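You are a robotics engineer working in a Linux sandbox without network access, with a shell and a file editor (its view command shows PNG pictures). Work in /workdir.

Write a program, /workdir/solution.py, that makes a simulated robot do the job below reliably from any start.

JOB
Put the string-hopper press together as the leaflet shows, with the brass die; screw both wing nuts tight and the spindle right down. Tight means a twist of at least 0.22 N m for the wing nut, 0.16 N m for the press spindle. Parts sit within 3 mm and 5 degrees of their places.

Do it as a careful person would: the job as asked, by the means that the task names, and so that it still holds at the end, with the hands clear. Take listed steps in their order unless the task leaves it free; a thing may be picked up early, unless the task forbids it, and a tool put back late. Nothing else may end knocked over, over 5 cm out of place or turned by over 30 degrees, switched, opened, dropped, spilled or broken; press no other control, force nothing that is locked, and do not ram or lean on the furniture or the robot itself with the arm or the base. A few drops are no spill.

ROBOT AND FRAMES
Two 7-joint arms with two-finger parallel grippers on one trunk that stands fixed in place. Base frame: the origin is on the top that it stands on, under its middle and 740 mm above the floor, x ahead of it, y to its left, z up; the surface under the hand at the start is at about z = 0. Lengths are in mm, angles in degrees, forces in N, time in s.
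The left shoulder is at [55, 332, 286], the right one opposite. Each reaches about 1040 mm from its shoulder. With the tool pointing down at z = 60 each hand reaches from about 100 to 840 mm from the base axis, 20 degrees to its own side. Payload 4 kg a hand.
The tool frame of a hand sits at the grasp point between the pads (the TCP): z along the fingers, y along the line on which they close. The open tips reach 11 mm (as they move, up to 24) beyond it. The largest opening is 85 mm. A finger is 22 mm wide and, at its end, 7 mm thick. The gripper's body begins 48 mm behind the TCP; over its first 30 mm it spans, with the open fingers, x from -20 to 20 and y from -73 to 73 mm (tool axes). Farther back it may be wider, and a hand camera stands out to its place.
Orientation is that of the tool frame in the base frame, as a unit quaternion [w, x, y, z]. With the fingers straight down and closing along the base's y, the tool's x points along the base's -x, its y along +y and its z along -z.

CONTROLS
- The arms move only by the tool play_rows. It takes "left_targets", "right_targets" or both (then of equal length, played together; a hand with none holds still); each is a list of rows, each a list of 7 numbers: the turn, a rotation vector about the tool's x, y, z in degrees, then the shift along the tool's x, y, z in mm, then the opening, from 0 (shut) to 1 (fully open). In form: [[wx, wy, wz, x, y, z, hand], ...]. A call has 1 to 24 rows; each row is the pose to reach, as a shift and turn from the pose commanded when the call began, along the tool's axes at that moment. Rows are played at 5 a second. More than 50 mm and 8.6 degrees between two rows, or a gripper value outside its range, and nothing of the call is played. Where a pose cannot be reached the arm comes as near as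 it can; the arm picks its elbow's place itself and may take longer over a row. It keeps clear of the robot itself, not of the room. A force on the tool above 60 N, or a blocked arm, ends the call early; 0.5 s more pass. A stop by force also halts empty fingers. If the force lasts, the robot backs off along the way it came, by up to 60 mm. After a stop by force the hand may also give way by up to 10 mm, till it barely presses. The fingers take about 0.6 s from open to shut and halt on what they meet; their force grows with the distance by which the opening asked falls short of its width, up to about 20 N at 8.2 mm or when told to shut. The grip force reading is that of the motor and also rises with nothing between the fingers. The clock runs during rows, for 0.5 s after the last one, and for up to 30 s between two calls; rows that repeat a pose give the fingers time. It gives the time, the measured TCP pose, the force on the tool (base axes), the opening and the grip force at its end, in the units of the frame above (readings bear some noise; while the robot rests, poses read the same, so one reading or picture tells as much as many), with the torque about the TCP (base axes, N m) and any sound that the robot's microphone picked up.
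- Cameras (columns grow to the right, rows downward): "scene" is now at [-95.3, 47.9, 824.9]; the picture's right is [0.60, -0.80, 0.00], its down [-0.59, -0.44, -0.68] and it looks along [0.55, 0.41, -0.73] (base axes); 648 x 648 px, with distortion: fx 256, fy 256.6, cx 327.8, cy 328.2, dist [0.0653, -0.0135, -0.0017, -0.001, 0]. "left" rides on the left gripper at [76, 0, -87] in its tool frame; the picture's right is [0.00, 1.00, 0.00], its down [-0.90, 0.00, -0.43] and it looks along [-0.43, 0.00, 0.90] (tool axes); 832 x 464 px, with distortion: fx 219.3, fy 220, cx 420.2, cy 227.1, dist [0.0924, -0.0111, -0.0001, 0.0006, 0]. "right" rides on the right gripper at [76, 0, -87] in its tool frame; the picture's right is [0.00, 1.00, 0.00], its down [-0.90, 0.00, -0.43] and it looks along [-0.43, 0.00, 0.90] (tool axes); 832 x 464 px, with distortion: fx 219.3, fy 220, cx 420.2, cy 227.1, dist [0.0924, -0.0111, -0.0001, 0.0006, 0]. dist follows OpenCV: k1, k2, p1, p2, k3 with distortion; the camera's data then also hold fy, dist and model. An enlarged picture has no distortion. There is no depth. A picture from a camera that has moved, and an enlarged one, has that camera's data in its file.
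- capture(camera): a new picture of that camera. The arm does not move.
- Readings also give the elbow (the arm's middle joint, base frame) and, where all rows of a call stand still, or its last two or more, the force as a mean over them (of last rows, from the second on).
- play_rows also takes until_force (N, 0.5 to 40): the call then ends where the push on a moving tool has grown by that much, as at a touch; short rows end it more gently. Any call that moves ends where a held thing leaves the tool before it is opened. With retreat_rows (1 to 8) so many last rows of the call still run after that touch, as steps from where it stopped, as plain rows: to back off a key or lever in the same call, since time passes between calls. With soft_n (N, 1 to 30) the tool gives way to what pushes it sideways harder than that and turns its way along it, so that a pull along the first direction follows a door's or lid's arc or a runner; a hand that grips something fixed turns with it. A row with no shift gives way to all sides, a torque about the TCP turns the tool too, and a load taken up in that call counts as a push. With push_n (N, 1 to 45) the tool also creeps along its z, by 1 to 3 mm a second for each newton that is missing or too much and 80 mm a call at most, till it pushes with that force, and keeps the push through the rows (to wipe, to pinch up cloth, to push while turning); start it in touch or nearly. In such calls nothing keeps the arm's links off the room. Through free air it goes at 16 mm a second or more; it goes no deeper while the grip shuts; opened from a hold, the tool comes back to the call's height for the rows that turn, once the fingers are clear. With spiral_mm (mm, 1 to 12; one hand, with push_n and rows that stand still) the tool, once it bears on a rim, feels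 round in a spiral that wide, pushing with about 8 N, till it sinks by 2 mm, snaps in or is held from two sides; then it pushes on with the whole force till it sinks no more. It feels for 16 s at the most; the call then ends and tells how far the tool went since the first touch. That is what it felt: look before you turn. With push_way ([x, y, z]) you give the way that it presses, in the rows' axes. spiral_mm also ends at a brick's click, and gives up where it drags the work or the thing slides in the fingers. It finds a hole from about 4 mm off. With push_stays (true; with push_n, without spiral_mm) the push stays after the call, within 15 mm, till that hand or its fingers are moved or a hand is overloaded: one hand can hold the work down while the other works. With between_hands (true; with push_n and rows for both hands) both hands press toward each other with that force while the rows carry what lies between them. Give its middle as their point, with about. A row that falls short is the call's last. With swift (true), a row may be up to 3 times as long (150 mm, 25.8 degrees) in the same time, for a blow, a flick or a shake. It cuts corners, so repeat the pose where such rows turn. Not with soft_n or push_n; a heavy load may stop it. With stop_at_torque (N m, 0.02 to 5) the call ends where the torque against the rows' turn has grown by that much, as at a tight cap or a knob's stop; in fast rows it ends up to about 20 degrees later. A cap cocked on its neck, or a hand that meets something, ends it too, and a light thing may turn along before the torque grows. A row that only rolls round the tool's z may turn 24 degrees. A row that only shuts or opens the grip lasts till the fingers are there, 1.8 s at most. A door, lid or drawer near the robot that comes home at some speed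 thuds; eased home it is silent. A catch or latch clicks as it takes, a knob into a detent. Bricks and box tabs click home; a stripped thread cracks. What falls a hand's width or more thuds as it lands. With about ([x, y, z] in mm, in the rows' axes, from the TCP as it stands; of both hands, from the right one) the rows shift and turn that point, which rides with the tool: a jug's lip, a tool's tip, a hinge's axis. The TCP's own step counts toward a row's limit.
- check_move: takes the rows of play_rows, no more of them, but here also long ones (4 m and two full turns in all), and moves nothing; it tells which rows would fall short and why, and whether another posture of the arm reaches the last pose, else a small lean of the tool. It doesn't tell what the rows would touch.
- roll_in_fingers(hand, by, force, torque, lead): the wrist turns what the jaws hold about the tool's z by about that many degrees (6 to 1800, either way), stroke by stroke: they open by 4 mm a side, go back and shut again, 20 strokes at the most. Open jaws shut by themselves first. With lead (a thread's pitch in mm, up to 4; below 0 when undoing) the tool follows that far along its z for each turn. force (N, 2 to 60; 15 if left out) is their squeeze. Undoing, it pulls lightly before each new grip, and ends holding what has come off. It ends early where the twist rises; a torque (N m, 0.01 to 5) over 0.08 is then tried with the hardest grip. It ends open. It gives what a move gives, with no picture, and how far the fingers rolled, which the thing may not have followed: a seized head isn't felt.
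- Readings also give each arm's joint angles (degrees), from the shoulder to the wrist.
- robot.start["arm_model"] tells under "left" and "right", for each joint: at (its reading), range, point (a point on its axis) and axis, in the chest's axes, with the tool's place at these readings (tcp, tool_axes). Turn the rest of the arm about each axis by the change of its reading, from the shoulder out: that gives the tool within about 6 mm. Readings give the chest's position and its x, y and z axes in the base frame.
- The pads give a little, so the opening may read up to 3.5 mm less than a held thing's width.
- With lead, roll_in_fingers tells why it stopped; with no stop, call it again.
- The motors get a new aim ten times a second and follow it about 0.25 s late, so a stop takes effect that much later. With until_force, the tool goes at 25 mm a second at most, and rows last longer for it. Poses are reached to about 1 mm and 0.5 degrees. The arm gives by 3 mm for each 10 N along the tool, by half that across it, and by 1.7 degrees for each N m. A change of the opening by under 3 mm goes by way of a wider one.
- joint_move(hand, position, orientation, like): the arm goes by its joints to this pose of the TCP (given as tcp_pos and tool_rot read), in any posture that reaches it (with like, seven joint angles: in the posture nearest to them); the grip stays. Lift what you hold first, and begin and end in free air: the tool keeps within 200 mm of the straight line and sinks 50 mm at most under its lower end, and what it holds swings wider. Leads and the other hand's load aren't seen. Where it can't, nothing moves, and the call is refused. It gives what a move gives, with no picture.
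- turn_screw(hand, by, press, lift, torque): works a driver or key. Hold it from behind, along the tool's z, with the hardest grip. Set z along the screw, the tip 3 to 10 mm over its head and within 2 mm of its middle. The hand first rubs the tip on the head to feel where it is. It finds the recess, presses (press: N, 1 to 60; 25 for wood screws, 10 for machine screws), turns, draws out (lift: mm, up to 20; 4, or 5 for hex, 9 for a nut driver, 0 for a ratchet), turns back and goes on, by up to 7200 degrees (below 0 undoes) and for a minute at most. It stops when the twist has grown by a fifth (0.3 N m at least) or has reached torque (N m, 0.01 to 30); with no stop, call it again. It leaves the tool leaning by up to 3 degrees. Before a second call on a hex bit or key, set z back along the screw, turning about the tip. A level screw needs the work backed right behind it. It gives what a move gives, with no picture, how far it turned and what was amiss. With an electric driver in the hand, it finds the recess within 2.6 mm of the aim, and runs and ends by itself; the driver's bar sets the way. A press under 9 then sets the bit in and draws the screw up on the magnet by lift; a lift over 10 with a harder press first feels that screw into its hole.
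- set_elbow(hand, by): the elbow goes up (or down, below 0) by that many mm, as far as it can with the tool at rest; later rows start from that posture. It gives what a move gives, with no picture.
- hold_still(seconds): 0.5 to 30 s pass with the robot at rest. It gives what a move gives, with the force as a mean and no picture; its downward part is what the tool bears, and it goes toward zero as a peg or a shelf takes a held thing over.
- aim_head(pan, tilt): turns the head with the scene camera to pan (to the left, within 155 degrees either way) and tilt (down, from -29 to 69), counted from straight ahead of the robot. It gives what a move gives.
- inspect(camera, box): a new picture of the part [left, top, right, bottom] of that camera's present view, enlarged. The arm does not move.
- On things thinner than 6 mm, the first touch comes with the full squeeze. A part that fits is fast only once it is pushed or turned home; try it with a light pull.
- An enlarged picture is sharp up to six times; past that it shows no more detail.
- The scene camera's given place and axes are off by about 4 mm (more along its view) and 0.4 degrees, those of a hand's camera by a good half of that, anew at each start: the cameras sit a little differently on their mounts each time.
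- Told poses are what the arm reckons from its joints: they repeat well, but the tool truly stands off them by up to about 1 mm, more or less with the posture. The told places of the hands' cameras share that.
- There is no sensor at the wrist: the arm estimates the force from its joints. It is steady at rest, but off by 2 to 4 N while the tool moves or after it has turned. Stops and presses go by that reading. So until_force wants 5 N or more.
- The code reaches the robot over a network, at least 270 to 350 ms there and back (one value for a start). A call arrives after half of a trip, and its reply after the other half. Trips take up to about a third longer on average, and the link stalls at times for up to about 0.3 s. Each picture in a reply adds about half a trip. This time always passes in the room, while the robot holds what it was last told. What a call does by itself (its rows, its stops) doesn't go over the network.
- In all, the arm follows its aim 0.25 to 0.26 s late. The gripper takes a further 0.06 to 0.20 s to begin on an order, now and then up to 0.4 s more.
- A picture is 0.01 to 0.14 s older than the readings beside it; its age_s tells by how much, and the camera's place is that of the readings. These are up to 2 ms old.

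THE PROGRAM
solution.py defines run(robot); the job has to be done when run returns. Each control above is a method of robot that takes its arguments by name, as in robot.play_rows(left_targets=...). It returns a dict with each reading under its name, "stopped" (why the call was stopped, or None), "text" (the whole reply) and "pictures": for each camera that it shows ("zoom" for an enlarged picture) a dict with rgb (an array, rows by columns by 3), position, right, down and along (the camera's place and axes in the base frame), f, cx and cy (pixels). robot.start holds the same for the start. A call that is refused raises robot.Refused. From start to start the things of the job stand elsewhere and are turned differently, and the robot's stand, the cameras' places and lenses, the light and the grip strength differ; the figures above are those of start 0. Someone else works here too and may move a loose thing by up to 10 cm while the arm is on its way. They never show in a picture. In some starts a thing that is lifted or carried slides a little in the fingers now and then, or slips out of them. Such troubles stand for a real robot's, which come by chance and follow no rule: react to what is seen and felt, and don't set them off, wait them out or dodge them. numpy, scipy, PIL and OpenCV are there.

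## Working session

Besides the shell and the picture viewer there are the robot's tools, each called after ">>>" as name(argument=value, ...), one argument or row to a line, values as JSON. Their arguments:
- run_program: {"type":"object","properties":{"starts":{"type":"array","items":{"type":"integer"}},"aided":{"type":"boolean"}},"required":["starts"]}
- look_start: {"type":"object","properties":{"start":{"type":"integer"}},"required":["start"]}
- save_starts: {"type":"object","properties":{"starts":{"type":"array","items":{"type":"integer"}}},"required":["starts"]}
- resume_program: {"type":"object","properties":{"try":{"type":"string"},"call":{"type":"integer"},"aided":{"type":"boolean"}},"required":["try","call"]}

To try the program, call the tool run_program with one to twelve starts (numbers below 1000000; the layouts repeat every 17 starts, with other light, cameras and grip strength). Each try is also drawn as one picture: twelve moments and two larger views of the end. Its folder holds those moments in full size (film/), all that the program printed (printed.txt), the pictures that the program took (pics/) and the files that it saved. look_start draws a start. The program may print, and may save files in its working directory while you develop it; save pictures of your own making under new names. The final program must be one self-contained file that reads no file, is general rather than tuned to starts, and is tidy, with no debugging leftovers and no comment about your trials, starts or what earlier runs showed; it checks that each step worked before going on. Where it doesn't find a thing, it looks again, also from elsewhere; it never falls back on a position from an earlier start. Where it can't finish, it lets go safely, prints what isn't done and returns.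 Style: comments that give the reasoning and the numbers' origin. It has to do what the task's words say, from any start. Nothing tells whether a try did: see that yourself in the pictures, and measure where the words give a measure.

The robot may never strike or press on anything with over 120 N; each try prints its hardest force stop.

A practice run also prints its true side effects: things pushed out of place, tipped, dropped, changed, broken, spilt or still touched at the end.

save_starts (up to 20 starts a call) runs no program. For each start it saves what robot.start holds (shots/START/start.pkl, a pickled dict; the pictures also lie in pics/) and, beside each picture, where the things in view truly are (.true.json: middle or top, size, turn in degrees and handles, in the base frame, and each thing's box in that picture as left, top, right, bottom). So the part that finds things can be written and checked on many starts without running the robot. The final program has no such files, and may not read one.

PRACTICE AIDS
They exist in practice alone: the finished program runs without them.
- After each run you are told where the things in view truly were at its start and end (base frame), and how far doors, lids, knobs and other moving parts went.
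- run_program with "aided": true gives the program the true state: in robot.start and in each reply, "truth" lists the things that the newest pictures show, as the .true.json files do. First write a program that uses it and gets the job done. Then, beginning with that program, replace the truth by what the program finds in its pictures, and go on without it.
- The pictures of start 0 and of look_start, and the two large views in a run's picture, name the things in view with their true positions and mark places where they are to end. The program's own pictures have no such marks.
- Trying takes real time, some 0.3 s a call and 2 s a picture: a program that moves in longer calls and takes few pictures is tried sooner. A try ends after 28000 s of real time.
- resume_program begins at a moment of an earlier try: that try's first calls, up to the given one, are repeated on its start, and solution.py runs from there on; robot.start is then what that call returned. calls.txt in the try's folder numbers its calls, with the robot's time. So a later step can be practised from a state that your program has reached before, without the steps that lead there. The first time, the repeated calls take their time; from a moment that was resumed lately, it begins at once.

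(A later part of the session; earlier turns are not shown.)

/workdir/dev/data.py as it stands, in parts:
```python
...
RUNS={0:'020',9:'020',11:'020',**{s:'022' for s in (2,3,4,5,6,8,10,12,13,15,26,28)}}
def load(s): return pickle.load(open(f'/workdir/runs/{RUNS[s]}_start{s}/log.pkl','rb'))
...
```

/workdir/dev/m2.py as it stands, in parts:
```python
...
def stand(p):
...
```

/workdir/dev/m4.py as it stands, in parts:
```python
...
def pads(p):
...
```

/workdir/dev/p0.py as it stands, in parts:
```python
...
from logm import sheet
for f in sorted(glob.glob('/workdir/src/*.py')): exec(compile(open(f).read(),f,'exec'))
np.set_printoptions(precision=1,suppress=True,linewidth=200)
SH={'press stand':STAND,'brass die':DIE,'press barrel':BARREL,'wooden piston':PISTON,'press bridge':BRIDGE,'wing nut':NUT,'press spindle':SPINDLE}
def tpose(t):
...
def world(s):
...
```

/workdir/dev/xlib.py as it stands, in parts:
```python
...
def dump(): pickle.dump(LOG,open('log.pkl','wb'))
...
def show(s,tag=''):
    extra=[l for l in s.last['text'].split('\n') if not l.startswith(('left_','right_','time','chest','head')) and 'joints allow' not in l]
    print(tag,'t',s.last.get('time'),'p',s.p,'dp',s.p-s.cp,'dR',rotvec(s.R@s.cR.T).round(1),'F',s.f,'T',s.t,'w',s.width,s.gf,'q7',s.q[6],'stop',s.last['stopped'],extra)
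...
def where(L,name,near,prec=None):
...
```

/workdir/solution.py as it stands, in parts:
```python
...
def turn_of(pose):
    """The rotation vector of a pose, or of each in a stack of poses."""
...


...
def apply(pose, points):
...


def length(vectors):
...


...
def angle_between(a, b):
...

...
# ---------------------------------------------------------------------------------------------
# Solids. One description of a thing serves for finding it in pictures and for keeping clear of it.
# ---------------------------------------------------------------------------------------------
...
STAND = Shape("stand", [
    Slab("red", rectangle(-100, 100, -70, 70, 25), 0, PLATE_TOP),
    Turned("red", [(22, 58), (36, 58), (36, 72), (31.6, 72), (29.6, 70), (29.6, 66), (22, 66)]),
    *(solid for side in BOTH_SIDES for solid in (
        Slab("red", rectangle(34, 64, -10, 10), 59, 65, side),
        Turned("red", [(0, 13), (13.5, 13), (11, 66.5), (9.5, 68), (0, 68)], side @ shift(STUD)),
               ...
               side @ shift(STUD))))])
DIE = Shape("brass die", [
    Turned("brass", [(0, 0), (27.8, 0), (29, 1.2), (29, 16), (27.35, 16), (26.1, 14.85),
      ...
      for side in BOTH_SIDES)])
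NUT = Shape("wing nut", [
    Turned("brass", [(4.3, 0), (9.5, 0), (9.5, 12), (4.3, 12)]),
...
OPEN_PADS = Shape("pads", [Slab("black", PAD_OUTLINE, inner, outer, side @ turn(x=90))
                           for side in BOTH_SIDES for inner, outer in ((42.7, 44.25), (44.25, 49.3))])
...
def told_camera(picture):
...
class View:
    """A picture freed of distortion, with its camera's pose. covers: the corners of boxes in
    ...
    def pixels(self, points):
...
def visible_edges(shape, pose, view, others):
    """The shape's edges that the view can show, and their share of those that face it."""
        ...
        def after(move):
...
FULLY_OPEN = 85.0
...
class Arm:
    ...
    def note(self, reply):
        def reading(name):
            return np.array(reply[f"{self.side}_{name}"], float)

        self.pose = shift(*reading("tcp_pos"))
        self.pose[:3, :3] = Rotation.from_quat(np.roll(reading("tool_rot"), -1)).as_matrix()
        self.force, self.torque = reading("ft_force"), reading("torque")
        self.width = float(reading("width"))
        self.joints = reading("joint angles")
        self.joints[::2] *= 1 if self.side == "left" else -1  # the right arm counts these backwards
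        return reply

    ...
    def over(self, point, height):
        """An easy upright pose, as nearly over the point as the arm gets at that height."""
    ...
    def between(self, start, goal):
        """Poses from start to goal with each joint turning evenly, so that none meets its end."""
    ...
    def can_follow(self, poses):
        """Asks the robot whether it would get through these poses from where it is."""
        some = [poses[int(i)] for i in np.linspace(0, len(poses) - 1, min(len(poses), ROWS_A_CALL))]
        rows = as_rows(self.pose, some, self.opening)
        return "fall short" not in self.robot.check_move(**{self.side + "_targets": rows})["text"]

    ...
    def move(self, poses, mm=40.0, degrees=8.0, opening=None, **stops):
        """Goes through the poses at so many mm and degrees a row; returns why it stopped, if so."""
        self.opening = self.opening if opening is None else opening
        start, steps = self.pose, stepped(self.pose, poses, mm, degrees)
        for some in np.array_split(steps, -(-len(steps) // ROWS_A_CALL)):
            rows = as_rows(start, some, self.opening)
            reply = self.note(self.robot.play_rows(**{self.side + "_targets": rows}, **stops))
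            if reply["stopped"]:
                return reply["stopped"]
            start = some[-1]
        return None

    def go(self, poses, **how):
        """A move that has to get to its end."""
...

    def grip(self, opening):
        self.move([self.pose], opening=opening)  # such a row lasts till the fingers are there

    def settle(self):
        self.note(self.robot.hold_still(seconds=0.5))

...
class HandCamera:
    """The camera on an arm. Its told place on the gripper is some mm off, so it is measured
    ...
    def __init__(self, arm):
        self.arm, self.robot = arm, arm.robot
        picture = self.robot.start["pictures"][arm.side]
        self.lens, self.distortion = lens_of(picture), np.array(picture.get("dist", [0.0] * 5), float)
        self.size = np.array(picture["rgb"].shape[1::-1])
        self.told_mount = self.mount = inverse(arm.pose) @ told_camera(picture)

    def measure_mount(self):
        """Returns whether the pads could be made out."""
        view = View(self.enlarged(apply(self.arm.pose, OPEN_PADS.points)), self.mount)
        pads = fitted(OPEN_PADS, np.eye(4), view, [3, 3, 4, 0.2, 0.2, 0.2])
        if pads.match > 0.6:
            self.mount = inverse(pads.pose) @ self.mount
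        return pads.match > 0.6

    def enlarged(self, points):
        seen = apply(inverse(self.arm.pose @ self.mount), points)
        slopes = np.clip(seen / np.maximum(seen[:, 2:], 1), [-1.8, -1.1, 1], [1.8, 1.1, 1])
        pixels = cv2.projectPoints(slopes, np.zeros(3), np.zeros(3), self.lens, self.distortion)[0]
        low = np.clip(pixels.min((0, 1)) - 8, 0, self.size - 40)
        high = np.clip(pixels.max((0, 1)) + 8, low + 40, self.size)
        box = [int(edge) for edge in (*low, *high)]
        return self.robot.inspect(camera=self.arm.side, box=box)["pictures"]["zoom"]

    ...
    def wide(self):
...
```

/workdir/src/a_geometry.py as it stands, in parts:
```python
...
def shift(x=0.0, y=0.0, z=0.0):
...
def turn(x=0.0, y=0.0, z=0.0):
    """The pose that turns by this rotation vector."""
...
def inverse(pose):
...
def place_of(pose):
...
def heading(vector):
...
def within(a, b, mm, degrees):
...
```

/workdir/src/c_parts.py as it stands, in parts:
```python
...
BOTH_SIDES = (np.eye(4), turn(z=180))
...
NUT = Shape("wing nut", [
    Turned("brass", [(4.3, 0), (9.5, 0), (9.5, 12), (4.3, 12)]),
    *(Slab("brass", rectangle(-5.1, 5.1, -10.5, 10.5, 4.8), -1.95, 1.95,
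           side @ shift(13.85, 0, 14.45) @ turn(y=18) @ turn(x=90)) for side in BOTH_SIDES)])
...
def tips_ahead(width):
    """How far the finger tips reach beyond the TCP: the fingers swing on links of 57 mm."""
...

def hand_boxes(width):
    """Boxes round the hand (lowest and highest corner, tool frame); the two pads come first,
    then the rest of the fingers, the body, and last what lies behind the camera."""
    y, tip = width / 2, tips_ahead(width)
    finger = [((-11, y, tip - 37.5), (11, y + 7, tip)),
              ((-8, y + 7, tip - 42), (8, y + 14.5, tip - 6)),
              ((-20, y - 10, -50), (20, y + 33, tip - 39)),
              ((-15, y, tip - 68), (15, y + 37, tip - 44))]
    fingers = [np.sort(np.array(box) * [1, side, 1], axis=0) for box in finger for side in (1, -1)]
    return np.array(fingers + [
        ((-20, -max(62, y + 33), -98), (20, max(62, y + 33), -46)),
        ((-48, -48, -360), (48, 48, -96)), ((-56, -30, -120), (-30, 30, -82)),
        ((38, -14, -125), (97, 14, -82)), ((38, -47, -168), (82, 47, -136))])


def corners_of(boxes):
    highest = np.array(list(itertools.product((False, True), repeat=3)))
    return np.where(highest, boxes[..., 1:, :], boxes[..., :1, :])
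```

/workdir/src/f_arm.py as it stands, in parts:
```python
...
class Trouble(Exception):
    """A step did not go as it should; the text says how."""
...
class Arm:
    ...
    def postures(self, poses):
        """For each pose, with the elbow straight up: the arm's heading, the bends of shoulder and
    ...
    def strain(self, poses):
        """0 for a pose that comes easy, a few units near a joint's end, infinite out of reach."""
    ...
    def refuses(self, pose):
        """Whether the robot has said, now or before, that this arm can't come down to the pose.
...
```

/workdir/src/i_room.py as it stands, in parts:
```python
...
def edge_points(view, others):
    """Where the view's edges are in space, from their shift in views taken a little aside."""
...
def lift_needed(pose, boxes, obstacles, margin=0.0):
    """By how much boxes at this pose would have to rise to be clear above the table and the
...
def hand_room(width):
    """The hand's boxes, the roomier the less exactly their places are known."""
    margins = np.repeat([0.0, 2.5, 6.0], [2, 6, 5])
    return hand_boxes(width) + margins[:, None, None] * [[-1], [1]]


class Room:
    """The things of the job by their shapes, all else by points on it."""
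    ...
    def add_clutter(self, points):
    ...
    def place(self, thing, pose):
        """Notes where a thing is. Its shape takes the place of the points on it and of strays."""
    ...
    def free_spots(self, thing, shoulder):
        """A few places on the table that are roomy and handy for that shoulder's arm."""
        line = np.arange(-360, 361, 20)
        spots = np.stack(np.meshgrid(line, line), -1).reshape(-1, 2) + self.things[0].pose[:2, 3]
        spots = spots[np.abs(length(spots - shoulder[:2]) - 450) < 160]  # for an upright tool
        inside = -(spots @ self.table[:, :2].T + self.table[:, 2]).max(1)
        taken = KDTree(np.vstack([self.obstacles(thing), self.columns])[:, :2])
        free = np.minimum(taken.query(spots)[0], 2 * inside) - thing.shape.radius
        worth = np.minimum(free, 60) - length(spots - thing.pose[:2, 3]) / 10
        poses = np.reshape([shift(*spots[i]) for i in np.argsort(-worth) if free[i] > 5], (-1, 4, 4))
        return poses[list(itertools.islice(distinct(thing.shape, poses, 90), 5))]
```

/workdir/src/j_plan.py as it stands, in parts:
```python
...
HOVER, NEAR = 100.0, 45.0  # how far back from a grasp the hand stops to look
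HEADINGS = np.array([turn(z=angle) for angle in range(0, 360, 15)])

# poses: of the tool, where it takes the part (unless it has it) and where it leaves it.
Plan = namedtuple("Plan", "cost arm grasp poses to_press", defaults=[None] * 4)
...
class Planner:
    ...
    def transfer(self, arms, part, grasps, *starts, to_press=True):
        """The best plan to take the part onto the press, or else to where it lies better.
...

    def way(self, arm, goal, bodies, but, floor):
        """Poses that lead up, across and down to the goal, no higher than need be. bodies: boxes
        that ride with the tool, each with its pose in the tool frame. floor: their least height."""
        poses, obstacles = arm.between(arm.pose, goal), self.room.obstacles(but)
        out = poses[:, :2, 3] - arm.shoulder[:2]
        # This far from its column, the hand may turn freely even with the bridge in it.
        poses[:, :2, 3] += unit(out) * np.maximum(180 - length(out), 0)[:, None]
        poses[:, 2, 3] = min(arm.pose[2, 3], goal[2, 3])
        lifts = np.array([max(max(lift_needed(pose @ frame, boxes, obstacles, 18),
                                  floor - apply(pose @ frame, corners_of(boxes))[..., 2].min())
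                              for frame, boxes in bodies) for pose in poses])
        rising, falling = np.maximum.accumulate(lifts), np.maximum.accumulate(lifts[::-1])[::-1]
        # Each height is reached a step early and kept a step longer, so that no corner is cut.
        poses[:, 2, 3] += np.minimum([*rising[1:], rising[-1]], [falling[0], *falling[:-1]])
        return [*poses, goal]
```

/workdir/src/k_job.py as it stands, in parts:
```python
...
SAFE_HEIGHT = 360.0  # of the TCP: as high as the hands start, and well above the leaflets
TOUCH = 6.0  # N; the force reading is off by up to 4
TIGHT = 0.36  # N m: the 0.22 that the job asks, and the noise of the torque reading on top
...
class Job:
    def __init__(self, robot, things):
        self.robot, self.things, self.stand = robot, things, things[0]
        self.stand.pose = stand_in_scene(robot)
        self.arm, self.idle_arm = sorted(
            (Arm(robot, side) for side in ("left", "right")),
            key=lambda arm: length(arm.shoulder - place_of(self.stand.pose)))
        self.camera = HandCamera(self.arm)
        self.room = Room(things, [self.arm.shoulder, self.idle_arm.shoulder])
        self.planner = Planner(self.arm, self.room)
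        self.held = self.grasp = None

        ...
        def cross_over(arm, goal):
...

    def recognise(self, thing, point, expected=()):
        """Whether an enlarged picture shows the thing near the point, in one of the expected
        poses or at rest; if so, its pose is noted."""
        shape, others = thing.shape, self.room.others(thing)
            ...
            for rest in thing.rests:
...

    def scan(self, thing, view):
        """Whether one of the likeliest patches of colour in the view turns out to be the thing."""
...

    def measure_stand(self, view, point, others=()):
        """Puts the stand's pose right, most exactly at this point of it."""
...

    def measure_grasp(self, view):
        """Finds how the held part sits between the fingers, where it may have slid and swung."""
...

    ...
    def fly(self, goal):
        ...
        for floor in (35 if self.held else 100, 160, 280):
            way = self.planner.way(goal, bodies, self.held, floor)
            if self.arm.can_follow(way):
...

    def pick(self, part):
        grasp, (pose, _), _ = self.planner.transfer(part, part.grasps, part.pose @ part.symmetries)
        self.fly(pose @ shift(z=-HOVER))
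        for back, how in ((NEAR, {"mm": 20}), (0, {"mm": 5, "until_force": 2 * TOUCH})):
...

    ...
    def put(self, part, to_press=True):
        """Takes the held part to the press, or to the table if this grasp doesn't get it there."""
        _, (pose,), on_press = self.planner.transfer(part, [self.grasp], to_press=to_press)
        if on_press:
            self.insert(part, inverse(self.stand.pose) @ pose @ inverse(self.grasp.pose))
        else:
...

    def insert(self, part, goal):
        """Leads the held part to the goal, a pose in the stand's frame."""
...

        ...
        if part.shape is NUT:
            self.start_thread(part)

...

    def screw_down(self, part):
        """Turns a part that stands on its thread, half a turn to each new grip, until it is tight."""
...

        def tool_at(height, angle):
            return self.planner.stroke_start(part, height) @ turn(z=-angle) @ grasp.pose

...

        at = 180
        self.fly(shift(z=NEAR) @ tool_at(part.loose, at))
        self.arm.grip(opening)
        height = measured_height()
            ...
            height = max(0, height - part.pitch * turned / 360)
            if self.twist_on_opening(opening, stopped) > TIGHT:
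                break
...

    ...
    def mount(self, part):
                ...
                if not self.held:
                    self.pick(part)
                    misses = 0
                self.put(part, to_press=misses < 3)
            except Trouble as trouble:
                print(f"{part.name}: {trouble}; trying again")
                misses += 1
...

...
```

View /workdir/pics/m.png

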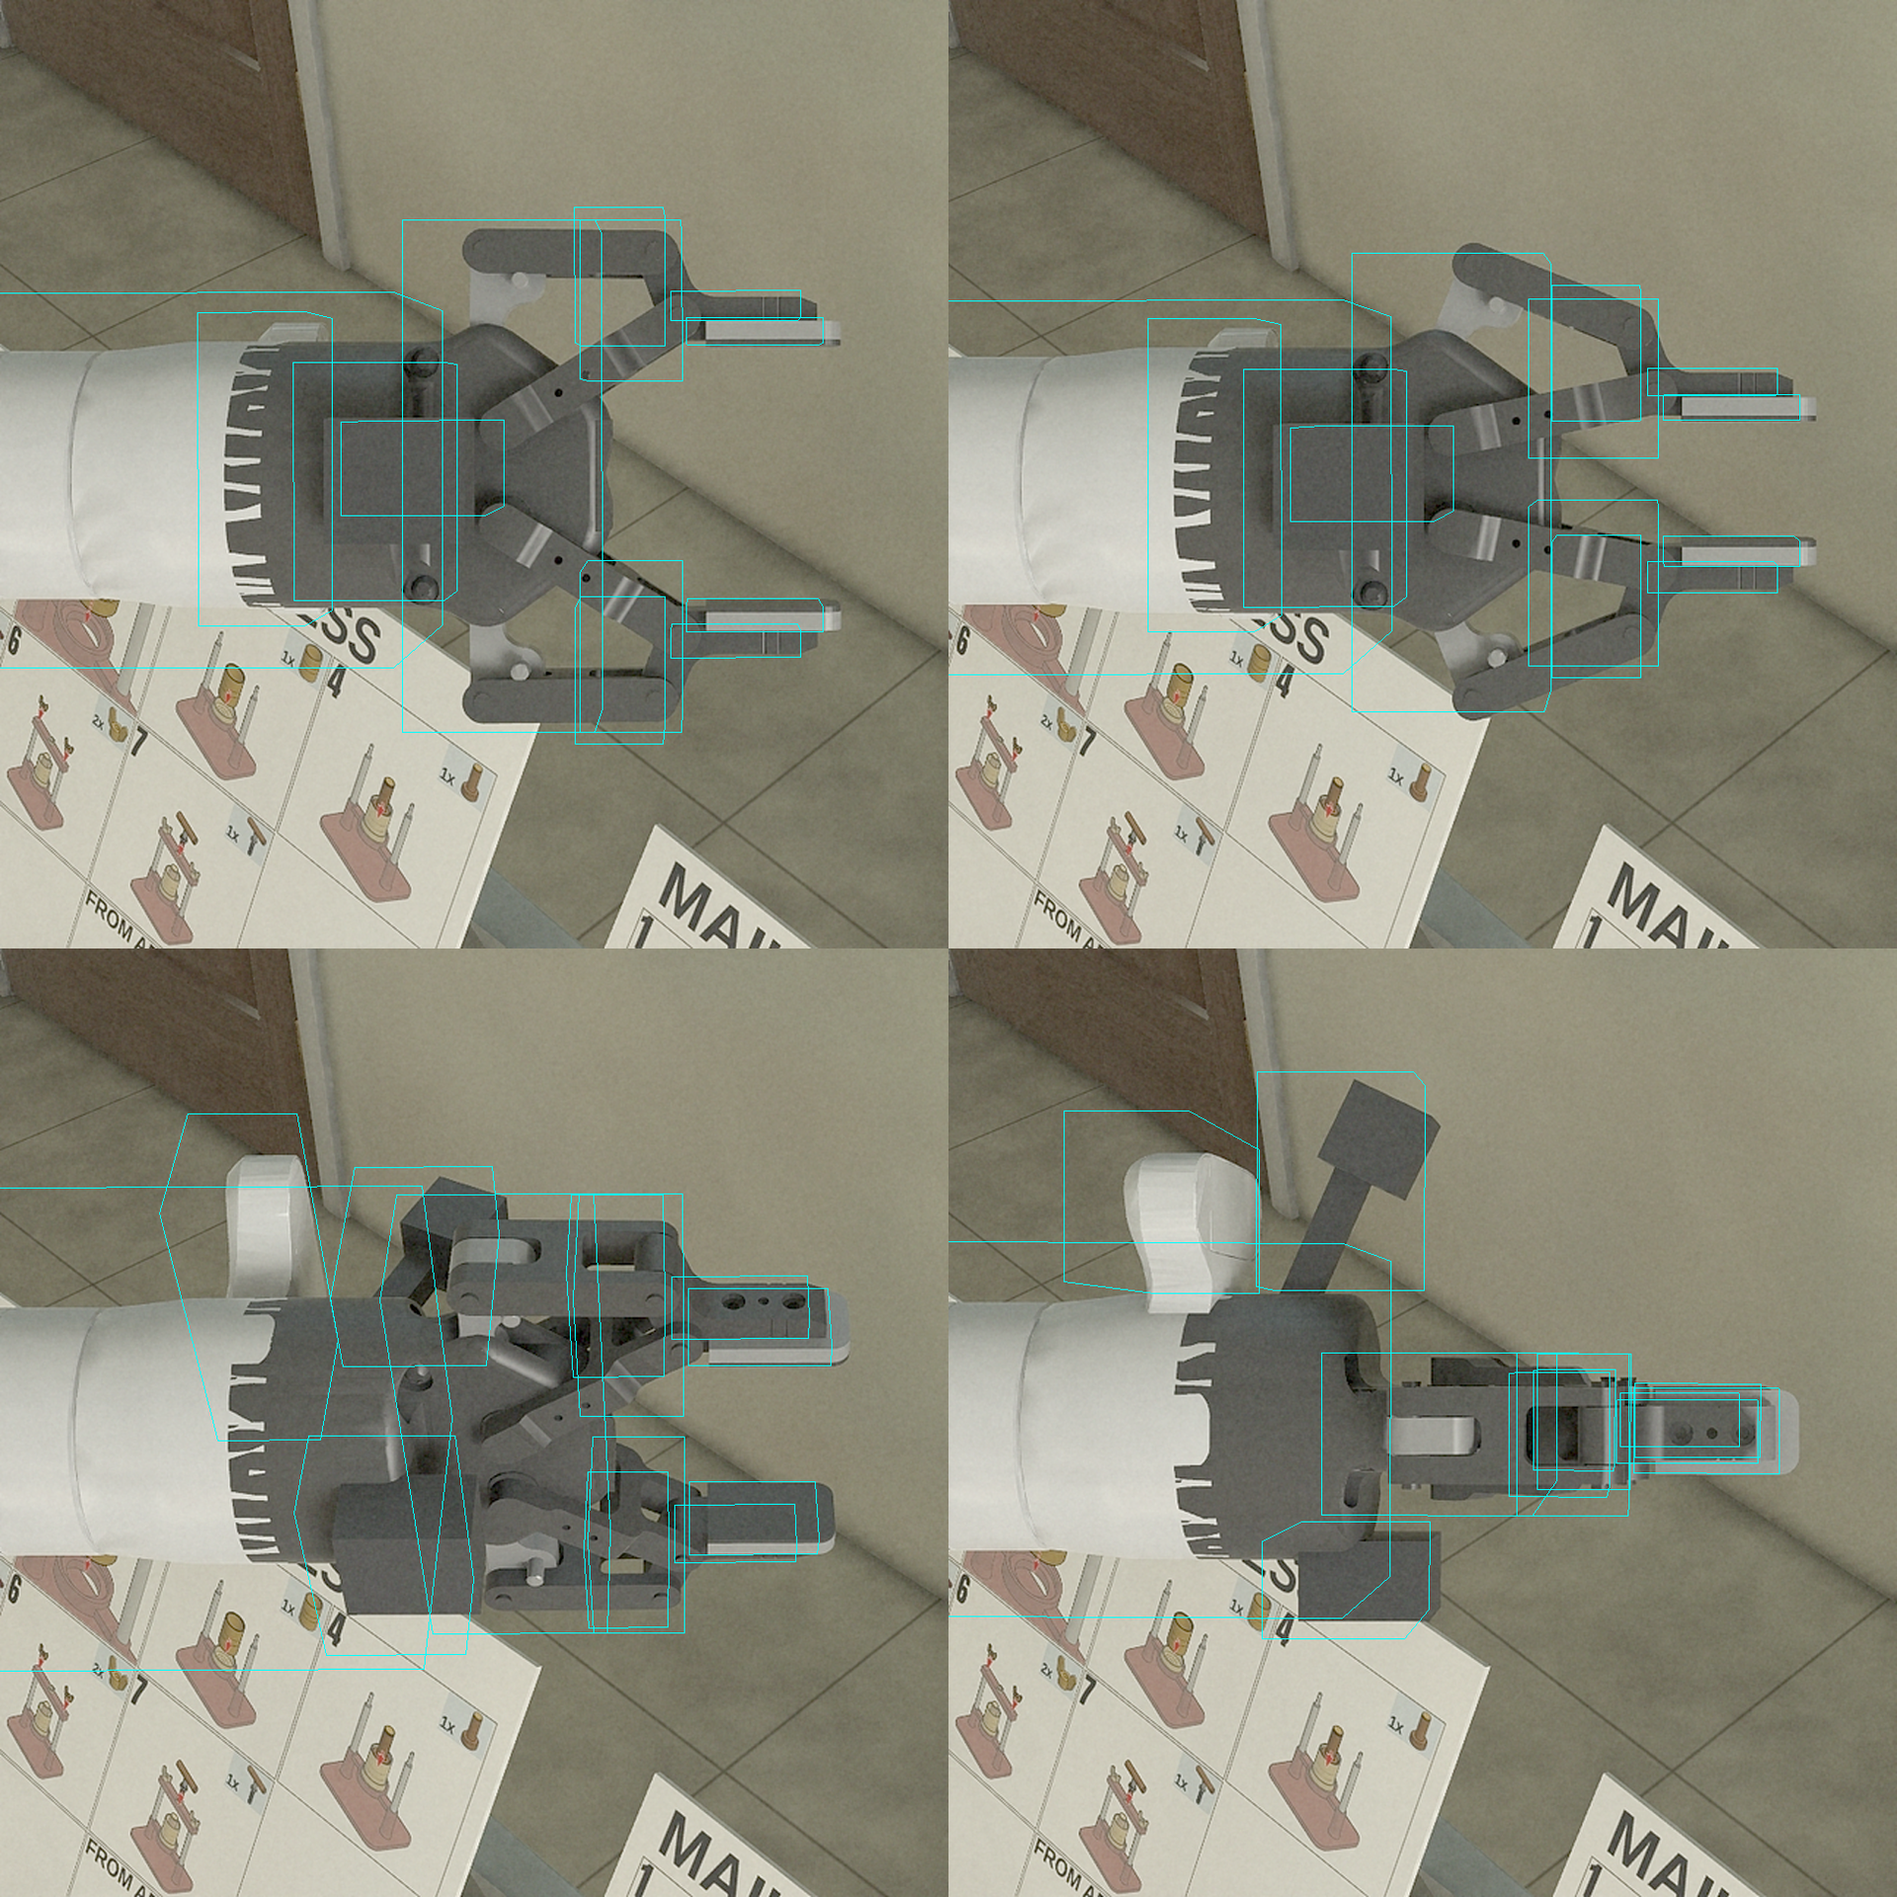

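```bash
cd /workdir && python3 - <<'EOF'
import re
def sub(f,a,b):
    s=open(f).read(); assert s.count(a)==1,(f,a,s.count(a)); open(f,'w').write(s.replace(a,b))
s=open('src/c_parts.py').read()
a=s.index('def hand_boxes'); b=s.index('def corners_of')
s=s[:a]+'''def hand_boxes(width):
    """Boxes round the hand (lowest and highest corner, tool frame). The two pads come first;
    the first ten boxes are those in front of the hand's camera."""
    y, tip = width / 2, tips_ahead(width)
    finger = [((-11, y, tip - 37.5), (11, y + 7, tip)),
              ((-8, y + 7, tip - 42), (8, y + 14, tip - 6)),
              ((-19.5, y - 10, -50), (19.5, y + 13, tip - 38.5)),
              ((-14, y, -50), (14, max(y + 32, y / 2 + 48), tip - 44.5))]
    fingers = [np.sort(np.array(box) * [1, side, 1], axis=0) for box in finger for side in (1, -1)]
    links_palm_and_wrist = [((-x, -y, back), (x, y, front)) for x, y, back, front in (
        (14, max(66, y + 32), -89, -48), (20, 42, -98, -46),
        (37.5, 14, -360, -97), (28, 28, -360, -97), (14, 37.5, -360, -97))]
    cameras = [((-54, -16, -119), (-28, 16, -80)), ((36, -14, -125), (62, 14, -99)),
               ((61, -14, -114), (96, 14, -80)), ((36, -46, -166), (73, 46, -127))]
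    return np.array(fingers + links_palm_and_wrist + cameras)


'''+s[b:]
open('src/c_parts.py','w').write(s)
sub('src/g_camera.py','[:9]','[:10]')
sub('src/i_room.py','''    """The hand's boxes, the roomier the less exactly their places are known."""
    margins = np.repeat([0.0, 2.5, 6.0], [2, 6, 5])
    return hand_boxes(width) + margins[:, None, None] * [[-1], [1]]
''','''    """The hand's boxes, with some air round all but the pads."""
    boxes = hand_boxes(width)
    boxes[2:] += [[-2.5], [2.5]]
    return boxes
''')
s=open('src/j_plan.py').read()
a=s.index('# poses: of the tool'); b=s.index('    def way(')
s=s[:a]+'''REGRASP, DEAD_END = 5.0, 100.0  # costs of setting a part down, and of doing so to no purpose

Move = namedtuple("Move", "arm grasp start goal to_press")  # start and goal: poses of the tool


def effort(arm, poses):
    """About 1 for a tool that leans by 30 degrees; infinite for a pose out of reach."""
    lean = np.degrees(np.arccos(np.clip(-poses[..., 2, 2], -1, 1)))
    one_finger_lower = np.abs(poses[..., 2, 1])
    return (np.maximum(arm.strain(poses), arm.strain(poses @ shift(z=-HOVER))) + arm.parked
            + np.where(lean < 95, lean / 40 + (lean / 60) ** 2, np.inf) + 4 * one_finger_lower)


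def easiest_chain(costs):
    """The cheapest way from the first station to the last, as pairs of hold and station, and its
    cost. costs: for each hold, those of taking or leaving the part at each station."""
    from_hold = costs[:, -1]
    for _ in range(3):
        from_station = np.minimum(REGRASP + (costs + from_hold[:, None]).min(0), DEAD_END)
        from_station[[0, -1]] = np.inf, 0
        from_hold = (costs + from_station).min(1)
    chain, station = [], 0
    while not chain or 0 < from_station[station] < DEAD_END:
        hold = (costs[:, station] + from_hold).argmin()
        chain += [(hold, station), (hold, station := (costs[hold] + from_station).argmin())]
    return chain, (costs[:, 0] + from_hold).min()


class Planner:
    def __init__(self, arms, room):
        self.arms, self.room, self.stand = arms, room, room.things[0]

    def stroke_start(self, arm, part, height):
        """A screw's pose from which half a turn keeps the wrist in the middle of its range."""
        axis = place_of(self.stand.pose @ part.seat)
        return shift(*axis + height * Z) @ turn(z=heading(axis - arm.shoulder) + 90)

    def screwing_arm(self, part):
        return min(self.arms, key=lambda arm: effort(
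            arm, self.stroke_start(arm, part, 0) @ part.grasps[0].pose) + arm.parked)

    def stations(self, part):
        """Where the part is, where it could be set down, and its place on the press; each with
        all the poses that come to the same."""
        spots = [spot for arm in self.arms for spot in self.room.free_spots(part, arm.shoulder)]
        ways = [pose @ np.array(BOTH_SIDES) for rest in part.rests[:2] for pose in HEADINGS @ rest]
        if not part.shape.period:
            ways[:len(HEADINGS)] = [part.rests[0] @ part.symmetries]
        on_press = self.stand.pose @ part.seat @ shift(z=part.led_to)
        return [part.pose @ part.symmetries, *(spot @ way for spot in spots for way in ways),
                on_press @ (HEADINGS if part.pitch else part.symmetries)]

    def next_move(self, part, held=None, to_press=True):
        """The first of the moves that take the part onto the press most easily. There are several
        if it has to be set down and taken anew. held: the arm and the grasp that have it now;
        to_press: whether they may take it there."""
        holds = [held] * bool(held) + list(itertools.product(self.arms, part.grasps))
        stations = self.stations(part)
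        poses, ends = np.vstack(stations), np.cumsum([0, *map(len, stations)])
        costs = np.array([self.rough_costs(part, *hold, poses, ends[-2]) for hold in holds])
        tested = np.zeros(costs.shape, int)
        if held:
            costs[:, :ends[1]], costs[0, 0], tested[0, 0] = np.inf, 0, 2
            costs[0, ends[-2]:] += 0 if to_press else np.inf
        obstacles = np.vstack([self.room.obstacles(part), self.room.columns])
        # The slow tests, for room and then by asking the robot, are made only on what is in the lead.
        while True:
            chain, total = easiest_chain(np.minimum.reduceat(costs, ends[:-1], axis=1))
            if total >= (np.inf if held else DEAD_END):
                raise Trouble("the hands find no way to move it")
            links = [(hold, ends[k] + costs[hold, ends[k]:ends[k + 1]].argmin()) for hold, k in chain]
            link = min(links[-1:] + links, key=tested.__getitem__)
            arm, grasp = holds[link[0]]
            tool = poses[link[1]] @ grasp.pose
            if tested[link] == 2:
                arm, grasp = holds[links[0][0]]
                return Move(arm, grasp, *(poses[i] @ grasp.pose for _, i in links[:2]),
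                            links[1][1] >= ends[-2])
            if tested[link] == 0:
                costs[link] += crampedness(tool, grasp.width, obstacles)
            elif arm.refuses(tool):
                costs[link] = np.inf
            tested[link] += 1

    @staticmethod
    def rough_costs(part, arm, grasp, poses, first_on_press):
        tools = poses @ grasp.pose
        lowest = (tools[:, 2, :3] @ np.vstack(corners_of(hand_room(grasp.width))).T).min(1)
        costs = np.where(lowest + tools[:, 2, 3] < -3, np.inf, effort(arm, tools) + grasp.cost / 2)
        if part.shape is NUT:
            # A nut gets half a turn before it is let go, so the tool has to be on its axis and
            # the wrist wound back.
            wound_back = np.abs(arm.postures(tools[first_on_press:])[:, 5] + 90) < 8
            fit = wound_back & within(grasp.pose, part.grasps[0].pose, 5, 10)
            costs[first_on_press:] += np.where(fit, 0, np.inf)
        return costs

'''+s[b:]
s=s.replace('''def easiest_chain(''','''def crampedness(pose, width, obstacles):
    """0 for a grasp with room to spare; infinite if the hand can't get there or away."""
    pose = shift(z=1.5) @ pose  # the pads may end that near above what the part stands on

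    def blocked(play, margin):
        boxes = hand_room(width + play)
        return any(lift_needed(shift(z=2 * margin) @ pose @ shift(z=-back), boxes, obstacles, margin)
                   for back in (0, 15, 30, 50, 75, HOVER))

    if blocked(0, 0) or blocked(FINGER_PLAY, 0):
        return np.inf
    return 0.6 * sum(blocked(FINGER_PLAY, margin) for margin in (2, 5, 8))


def easiest_chain(''')
s=s.replace("range(0, 360, 15)])\n\nREGRASP","range(0, 360, 15)])\nREGRASP")
open('src/j_plan.py','w').write(s)
sub('src/i_room.py','90), 5))]','90), 4))]')
EOF
cat > dev/p1.py <<'EOF'
exec(open('/workdir/dev/p0.py').read())
def do(pl,room,part,out):
    for k in range(5):
        try: p=pl.next_move(part)
        except Trouble: out.append(part.name+' FAIL'); return False
        arm,g,a,b,on=p
        for x in pl.arms: x.parked=x is not arm
        arm.pose=a; arm.joints[6]=arm.postures(a)[5]; pts=part.shape.points
        _,_,_,b,on=pl.next_move(part,(arm,g))
        w=pl.way(arm,shift(z=part.entry+25-part.led_to if on else 15)@b,[(np.eye(4),hand_room(g.width)),(inverse(g.pose),np.array([[pts.min(0),pts.max(0)]]))],part,35)
        sn=arm.strain(np.array(w)).max(); ob=np.vstack([room.obstacles(part),room.columns]); cr=[crampedness(x,g.width,ob) for x in (a,b)]
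        if not on or lean(a) or sum(cr) or sn>1.5 or arm is not pl.arms[0]: out.append(f"{part.name[-4:]}{'' if arm is pl.arms[0] else '*'} w{g.width}{'+' if g.cost else ''} {lean(a)}/{lean(b)}{'' if on else ' T'} j{arm.postures(a)[5]:.0f}/{arm.postures(b)[5]:.0f} c{cr[0]/.6:.0f}/{cr[1]/.6:.0f} s{sn:.1f}")
        arm.pose=b@shift(z=-45); arm.joints[6]=arm.postures(b)[5]; room.place(part,b@inverse(g.pose))
        if on: part.mounted=True; room.place(part,part.pose); return True
    out.append('LOOP'); return False
if __name__=='__main__':
  for s in list(map(int,sys.argv[1:])) or list(RUNS)[:13]:
    rb,TH,arm,room,pl=world(s); out=[]; t0=time.time()
    for part in TH[1:]: do(pl,room,part,out)
    print(s,' | '.join(out),rb.n,round(time.time()-t0,1))
EOF
python3 dev/p1.py
```

```text
0  nut w19 30/30 T j-4/15 c0/0 s0.0 |  nut w19 45/45 T j3/-13 c0/0 s0.0 | ndle w18+ 16/90 j153/-85 c0/0 s0.6 35 5.0
9  die w58 45/45 j-7/-3 c0/2 s0.0 | rrel w51 15/15 j26/17 c0/0 s0.3 | ston w24 15/15 j24/11 c0/0 s0.0 | idge w26 15/15 j-25/38 c0/0 s0.2 |  nut w19 15/15 T j2/17 c0/0 s0.0 | ndle* w13.4 6/15 T j9/21 c1/0 s0.0 | ndle* w13.4 15/60 j47/-56 c0/0 s0.0 33 5.3
11 idge w26 30/30 j-18/87 c1/0 s0.2 |  nut w41.5+ 45/45 T j-0/-26 c0/0 s0.0 | ndle w18+ 52/90 j-120/-89 c0/0 s0.4 28 6.1
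2  nut w19 15/15 T j14/22 c0/0 s0.1 |  nut w19 15/15 T j13/22 c0/0 s0.0 | ndle w13.4 36/60 j178/-28 c0/0 s0.9 35 5.1
3  nut w19 15/15 T j3/16 c0/0 s0.0 |  nut w19+ 30/30 T j-3/-18 c0/0 s0.0 | ndle w13.4 36/60 j-172/-29 c0/0 s0.8 35 5.4
4  die w58 15/15 j27/-12 c0/2 s0.0 | rrel w51 15/15 j30/-13 c0/0 s0.0 | ston w24 15/15 j2/-6 c0/0 s0.0 | idge* w26 0/0 j-144/19 c0/0 s0.5 |  nut* w19 0/0 j-71/-84 c0/0 s0.1 |  nut* w19 0/0 j-51/-88 c0/0 s0.1 | ndle* w13.4 31/60 j-10/128 c0/0 s0.4 19 4.5
5 idge w26 0/0 j-20/-78 c1/0 s0.1 |  nut w19+ 30/30 T j6/-21 c0/0 s0.0 | ndle w13.4 36/60 j-166/26 c2/0 s0.7 28 4.7
6  nut w19 15/15 T j-19/6 c0/0 s0.0 | ndle w18+ 45/90 j178/-82 c0/0 s1.1 28 5.2
8  nut w19 15/15 T j7/27 c0/0 s0.1 |  nut w19 15/15 T j-166/33 c0/0 s0.7 | ndle* w13.4 36/60 j-46/-53 c0/0 sinf 33 5.1
10  nut w19 15/15 T j-6/24 c0/0 s0.0 |  nut* w19 15/15 T j-66/40 c1/0 s0.0 | ndle w13.4 36/60 j-152/-29 c0/0 s0.6 29 5.2
12  die w58 15/15 j5/30 c0/2 s0.0 |  nut w19+ 30/30 T j-7/37 c0/0 s0.0 |  nut w19 30/30 T j-4/-8 c0/0 s0.2 | ndle w13.4 36/60 j-178/-27 c0/0 s0.9 35 6.8
13  die w58 15/15 j-2/18 c0/2 s0.2 |  nut* w19+ 0/0 T j40/-33 c1/0 s0.0 |  nut w19 15/15 T j9/9 c3/0 s0.0 | ndle w13.4 21/75 j-157/-19 c0/0 s0.3 29 5.9
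15  nut w19 45/45 T j-0/13 c0/0 s0.0 |  nut w19+ 15/15 T j-169/22 c1/0 s0.7 | ndle w18+ 6/90 j54/-78 c0/0 s0.1 35 6.1
```

```bash
cd /workdir && cat > dev/ed.py <<'EOF'
def sub(f,a,b):
    import glob
    f=glob.glob('/workdir/src/'+f+'_*.py')[0] if len(f)==1 else f
    s=open(f).read(); assert s.count(a)==1,(f,a,s.count(a)); open(f,'w').write(s.replace(a,b))
def span(f,a,b,new):
    import glob
    f=glob.glob('/workdir/src/'+f+'_*.py')[0] if len(f)==1 else f
    s=open(f).read(); assert s.count(a)==1,(f,a,s.count(a)); i=s.index(a); j=s.index(b,i+1) if b else len(s)
    open(f,'w').write(s[:i]+new+s[j:])
EOF
python3 - <<'EOF'
exec(open('dev/ed.py').read())
span('g','    def measure_mount','    def enlarged','''    def measure_mount(self):
        if not self.measured:
            view = View(self.enlarged(apply(self.arm.pose, OPEN_PADS.points)), self.mount)
            pads = fitted(OPEN_PADS, np.eye(4), view, [3, 3, 4, 0.2, 0.2, 0.2])
            if pads.match > 0.6:
                self.mount, self.measured = inverse(pads.pose) @ self.mount, True

''')
sub('g','''@ told_camera(picture)

    def measure''','''@ told_camera(picture)
        self.measured = False

    def measure''')
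span('k','        self.arm, self.idle_arm = sorted(','    def recognise(','''        self.arms = sorted((Arm(robot, side) for side in ("left", "right")),
                           key=lambda arm: length(arm.shoulder - place_of(self.stand.pose)))
        self.cameras = {arm: HandCamera(arm) for arm in self.arms}
        self.room = Room(things, [arm.shoulder for arm in self.arms])
        self.planner = Planner(self.arms, self.room)
        self.arm = self.arms[0]  # one arm works at a time, if it can the one nearer to the stand
        self.held = self.grasp = None

    @property
    def camera(self):
        return self.cameras[self.arm]

    def park(self, arm):
        """The far arm is out of the way straight ahead; the near one has to turn to its outer side."""
        aside = 80 * np.sign(arm.shoulder[1]) if arm is self.arms[0] else 0
        arm.cross_over(arm.over(arm.shoulder + apply(turn(z=aside), X), PARK_HEIGHT))
        arm.parked = True

    def change_to(self, arm):
        if arm is not self.arm:
            self.fly(self.arm.over(place_of(self.arm.pose), SAFE_HEIGHT))
            self.park(self.arm)
            self.arm, arm.parked = arm, False
            for pose in self.viewpoints(self.stand, 150, SAFE_HEIGHT, 180):
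                arm.cross_over(pose)
                self.camera.measure_mount()
                if self.camera.measured:
                    break

    # Looking.

    def viewpoints(self, thing, radius, height, first=45):
        middle = place_of(thing.pose)
        angles = heading(middle - self.arm.shoulder) + first + np.arange(0, 360, 90)
        return [self.arm.over(middle + apply(turn(z=angle), radius * X), height) for angle in angles]

    def survey(self):
        """Gets the other arm out of the way and looks at the table from all round the stand."""
        self.park(self.arms[1])
        points = []
        for pose in self.viewpoints(self.stand, 230, SAFE_HEIGHT):
            views = []
            for aside in (shift(y=50), shift(-50), shift()):
                self.arm.cross_over(pose @ aside)
                if not views:
                    self.camera.measure_mount()
                views.append(self.camera.wide())
            points.append(edge_points(views[2], views[:2]))
            for thing in self.things:
                if not thing.found:
                    self.scan(thing, views[2])
        self.room.add_clutter(np.vstack(points))

''')
sub('k','TOUCH = 6.0','PARK_HEIGHT = 420.0\nTOUCH = 6.0')
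sub('f','''    def grip(self, opening):''','''    def cross_over(self, goal):
        """Goes at the goal's height, where nothing is in the way, and opens the hand fully."""
        self.go(self.between(shift(z=goal[2, 3] - self.pose[2, 3]) @ self.pose, goal), opening=FULLY_OPEN)
        self.settle()

    def grip(self, opening):''')
sub('k','self.planner.way(goal,','self.planner.way(self.arm, goal,')
sub('k','''    def pick(self, part):
        grasp, (pose, _), _ = self.planner.transfer(part, part.grasps, part.pose @ part.symmetries)
''','''    def pick(self, part, grasp, pose):
''')
span('k','        _, (pose,), on_press =','            self.insert(','''        *_, pose, to_press = self.planner.next_move(part, (self.arm, self.grasp), to_press)
        if to_press:
''')
sub('k','self.planner.stroke_start(part, height)','self.planner.stroke_start(self.arm, part, height)')
sub('k','''        at = 180
''','''        at = 180
        self.change_to(self.planner.screwing_arm(part))
''')
sub('k','''                    self.pick(part)
''','''                    move = self.planner.next_move(part)
                    if move.arm.parked:
                        self.change_to(move.arm)
                        continue
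                    self.pick(part, move.grasp, move.start)
''')
EOF
cat > dev/harness.py <<'EOF'


# ======== development harness (not part of the final program) ========
import os, pickle, time, traceback, builtins, resource
np.set_printoptions(precision=1, suppress=True, linewidth=220)
class _D: n=0; t=0; depth=0; pic=0; truth={}; log=None; job=None; notes=[]; last=None; view=None; fits=[]; frames=[]
def _log(*a):
    builtins.print(f"{_D.n:4d} {_D.t:6.1f} " + "  "*_D.depth + " ".join(map(str,a)), file=_D.log, flush=True)
def print(*a):
    _log('PRINT',*a); _D.notes.append(f"[{_D.n}] "+" ".join(map(str,a)).replace('; trying again',''))
def _ps(p):
    return 'None' if p is None else f"{place_of(p)} h{heading(p[:,0]):.1f} l{angle_between(p[:3,2],Z):.1f}"
class _Robot:
    def __init__(s,r): s.r=r; s.start=r.start; s.Refused=r.Refused
    def __reduce__(s): return (str,('robot',))
    def __getattr__(s,name):
        f=getattr(s.r,name)
        def call(**k):
            _D.n+=1
            r=f(**k); _D.t=r.get('time',_D.t)
            if r.get('truth') is not None: _D.truth=r['truth']
            for c in (r.get('pictures') or {}).values(): _D.last=c
            if name=='check_move' and 'fall short' in r['text']: _log('refused',r['text'][:260].replace('\n',' '))
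            if name in('play_rows','hold_still') and _D.job:
                h=_D.job.arm.side; g=lambda x:np.array(r[h+'_'+x])
                extra=[l[:110] for l in r['text'].split('\n') if l and not l.startswith(('left_','right_','time','chest','head')) and 'joints allow' not in l]
                _log('.',name[:4],g('tcp_pos'),'F',g('ft_force'),'T',np.array2string(g('torque'),precision=2),'w',g('width'),'q',g('joint angles').round().astype(int),*extra)
            return r
        return call
_TN={'stand':'press stand','brass die':'brass die','barrel':'press barrel','piston':'wooden piston','bridge':'press bridge','wing nut':'wing nut','spindle':'press spindle'}
def _vs(shape,pose):
    ts=[t for t in _D.truth if t['name']==_TN.get(shape.name)]
    if not ts: return ''
    m=apply(pose,shape.middle); t=min(ts,key=lambda t:length(m-t['centre']))
    return f"| true {np.array(t['centre'])} y{t['yaw']} t{t['tilt']} err {m-t['centre']}"
def _save(tag,pairs):
    v=_D.view; im=v.rgb.copy()
    for sh,pose in pairs:
        e,_=visible_edges(sh,pose,v,[])
        for p in v.pixels(apply(pose,e[:,:3])): cv2.circle(im,(int(p[0]*8),int(p[1]*8)),8,(0,255,255),-1,cv2.LINE_AA,3)
    _keep(('overlay',_D.n,tag,cv2.imencode('.jpg',im[...,::-1],[1,85])[1]))
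def _keep(x):
    with open('log.pkl','ab') as f: pickle.dump(x,f)
_view_of=HandCamera.view_of
def _vo(s,picture):
    _D.view=v=_view_of(s,picture); _D.fits=[]
    _keep(('view',_D.n,{**{k:x for k,x in picture.items() if k!='rgb'},'jpg':cv2.imencode('.jpg',picture['rgb'][...,::-1],[1,97,cv2.IMWRITE_JPEG_SAMPLING_FACTOR,cv2.IMWRITE_JPEG_SAMPLING_FACTOR_444])[1]},v.pose,v.pose@inverse(s.mount),s.arm.width,_D.truth,_state(_D.job,False)))
    return v
HandCamera.view_of=_vo
_fitted=fitted
def fitted(shape,*a,**k):
    f=_fitted(shape,*a,**k); _D.fits.append((shape,f))
    if shape is OPEN_PADS: _log('pads',place_of(f.pose),turn_of(f.pose),round(f.match,2))
    return f
def _wrap(cls,name,before=None,after=None):
    if not hasattr(cls,name): return
    f=getattr(cls,name)
    def g(s,*a,**k):
        if before: _log(name,before(s,*a,**k))
        _D.depth+=1; r=None
        try:
            r=f(s,*a,**k); return r
        finally:
            _D.depth-=1
            if after:
                try: _log(name,'->',after(s,r,*a,**k))
                except Exception as e: _log(name,'-> ?',repr(e))
    setattr(cls,name,g)
def _best(shape,tag):
    fs=sorted([f for s,f in _D.fits if s is shape],key=lambda f:-f.proof)
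    _save(tag,[(shape,f.pose) for f in fs[:1]])
    return (f"{_ps(fs[0].pose)} m{fs[0].match:.2f} s{fs[0].seen:.2f} p{fs[0].proof:.0f} n{len(fs)} "+_vs(shape,fs[0].pose)) if fs else 'no fits'
_nm=lambda s,t=None,*a,**k:getattr(t,'name',getattr(t,'side',''))
for _n in ('search','insert','put','screw_down','start_thread','recover','let_go','change_to','finish'): _wrap(Job,_n,_nm)
_wrap(Job,'pick',lambda s,t,g,p:f"{t.name} w{g.width} {_ps(p)}")
_wrap(Job,'recognise',None,lambda s,r,t,*a,**k:f"{t.name} {r} "+(_ps(t.pose)+' best ' if r else '')+_best(t.shape,f'{t.name} {r}'))
_wrap(Job,'measure_stand',None,lambda s,r,*a,**k:_best(STAND,'stand'))
_wrap(Job,'measure_grasp',lambda s,*a,**k:setattr(_D,'g',s.grasp.pose),lambda s,r,*a,**k:f"moved {place_of(_D.g@inverse(s.grasp.pose))} {turn_of(_D.g@inverse(s.grasp.pose))} "+_best(s.held.shape,'held'))
_wrap(Job,'stroke',None,lambda s,r,*a,**k:r)
_wrap(Job,'twist_on_opening',None,lambda s,r,*a,**k:r)
_wrap(Planner,'next_move',None,lambda s,r,*a,**k:f"{r.arm.side} w{r.grasp.width} c{r.grasp.cost} {_ps(r.start)} => {_ps(r.goal)} {r.to_press}")
def _state(j,full=True):
    if j is None: return None
    d=dict(things=[{k:v for k,v in vars(t).items() if k in('pose','found','mounted')} for t in j.things],held=j.things.index(j.held) if j.held else None,grasp=tuple(j.grasp) if j.grasp else None)
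    if full: d.update(room={k:v for k,v in vars(j.room).items() if k!='things'},arm=j.arms.index(j.arm),
        arms=[{k:v for k,v in vars(a).items() if k!='robot'} for a in j.arms],cams=[{k:v for k,v in vars(j.cameras[a]).items() if k not in('robot','arm')} for a in j.arms])
    return d
def _restore(j,robot,things,d):
    j.robot,j.things,j.stand=robot,things,things[0]
    for t,x in zip(things,d['things']): vars(t).update(x)
    def mk(cls,x,**k): o=cls.__new__(cls); vars(o).update(x,**k); return o
    j.arms=[mk(Arm,x,robot=robot) for x in d['arms']]; j.arm=j.arms[d['arm']]
    j.cameras={a:mk(HandCamera,x,robot=robot,arm=a) for a,x in zip(j.arms,d['cams'])}
    j.room=mk(Room,d['room'],things=things); j.planner=Planner(j.arms,j.room)
    j.held=None if d['held'] is None else things[d['held']]; j.grasp=Grasp(*d['grasp']) if d['grasp'] else None
def _check(s,t,*a,**k):
    _keep(('state',_D.n,_state(s))); return f'{t.name} checkpoint {_D.n}'
for _n in ('mount','put','screw_down'): _wrap(Job,_n,_check)
_init=Job.__init__; _run=run
def run(robot):
    _D.log=open('log.txt','w'); t0=time.process_time()
    def init(s,r,things):
        if RESUME:
            with open(f'/workdir/runs/{RESUME[0]}/log.pkl','rb') as f:
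                while True:
                    x=pickle.load(f)
                    if x[0]=='state' and x[1]==RESUME[1]: break
            _restore(s,r,things,x[2]); _D.n=RESUME[1]; s.survey=lambda:None
            m=s.mount; s.mount=lambda p:None if p.mounted else m(p)
        else: _init(s,r,things)
        _D.job=s
        if UNTIL:
            m2=s.mount; s.mount=lambda p:None if things.index(p)>UNTIL else m2(p)
    Job.__init__=init
    try: _run(_Robot(robot))
    except Exception: _log(traceback.format_exc()); _D.notes.append(traceback.format_exc()[-500:])
    builtins.print(' | '.join(_D.notes)[-900:],f'cpu {time.process_time()-t0:.0f} mem {resource.getrusage(0).ru_maxrss//1024}')
EOF
cat > mk.sh <<'EOF'
#!/bin/bash
# usage: mk.sh [until] [try call]
cd /workdir; cat src/*.py dev/harness.py > solution.py
echo "UNTIL=${1:-0}" >> solution.py
if [ -n "$2" ]; then echo "RESUME=('$2',$3)" >> solution.py; else echo "RESUME=None" >> solution.py; fi
python3 -c "import solution" && python3 -m pyflakes solution.py 2>/dev/null | head
EOF
chmod +x mk.sh; ./mk.sh; head -20 runs/025_start0/calls.txt
```

```text
1 4.8 s play_rows
2 9.4 s play_rows
3 11.2 s aim_head
4 12.6 s play_rows
5 17.4 s play_rows
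6 21.9 s play_rows
7 23.0 s play_rows
8 24.4 s hold_still
9 24.7 s capture
10 25.2 s inspect
11 27.1 s play_rows
12 28.2 s play_rows
13 29.5 s hold_still
14 29.9 s capture
15 30.4 s inspect
16 33.4 s play_rows
17 34.5 s play_rows
18 35.9 s hold_still
19 36.2 s capture
20 36.7 s inspect
```

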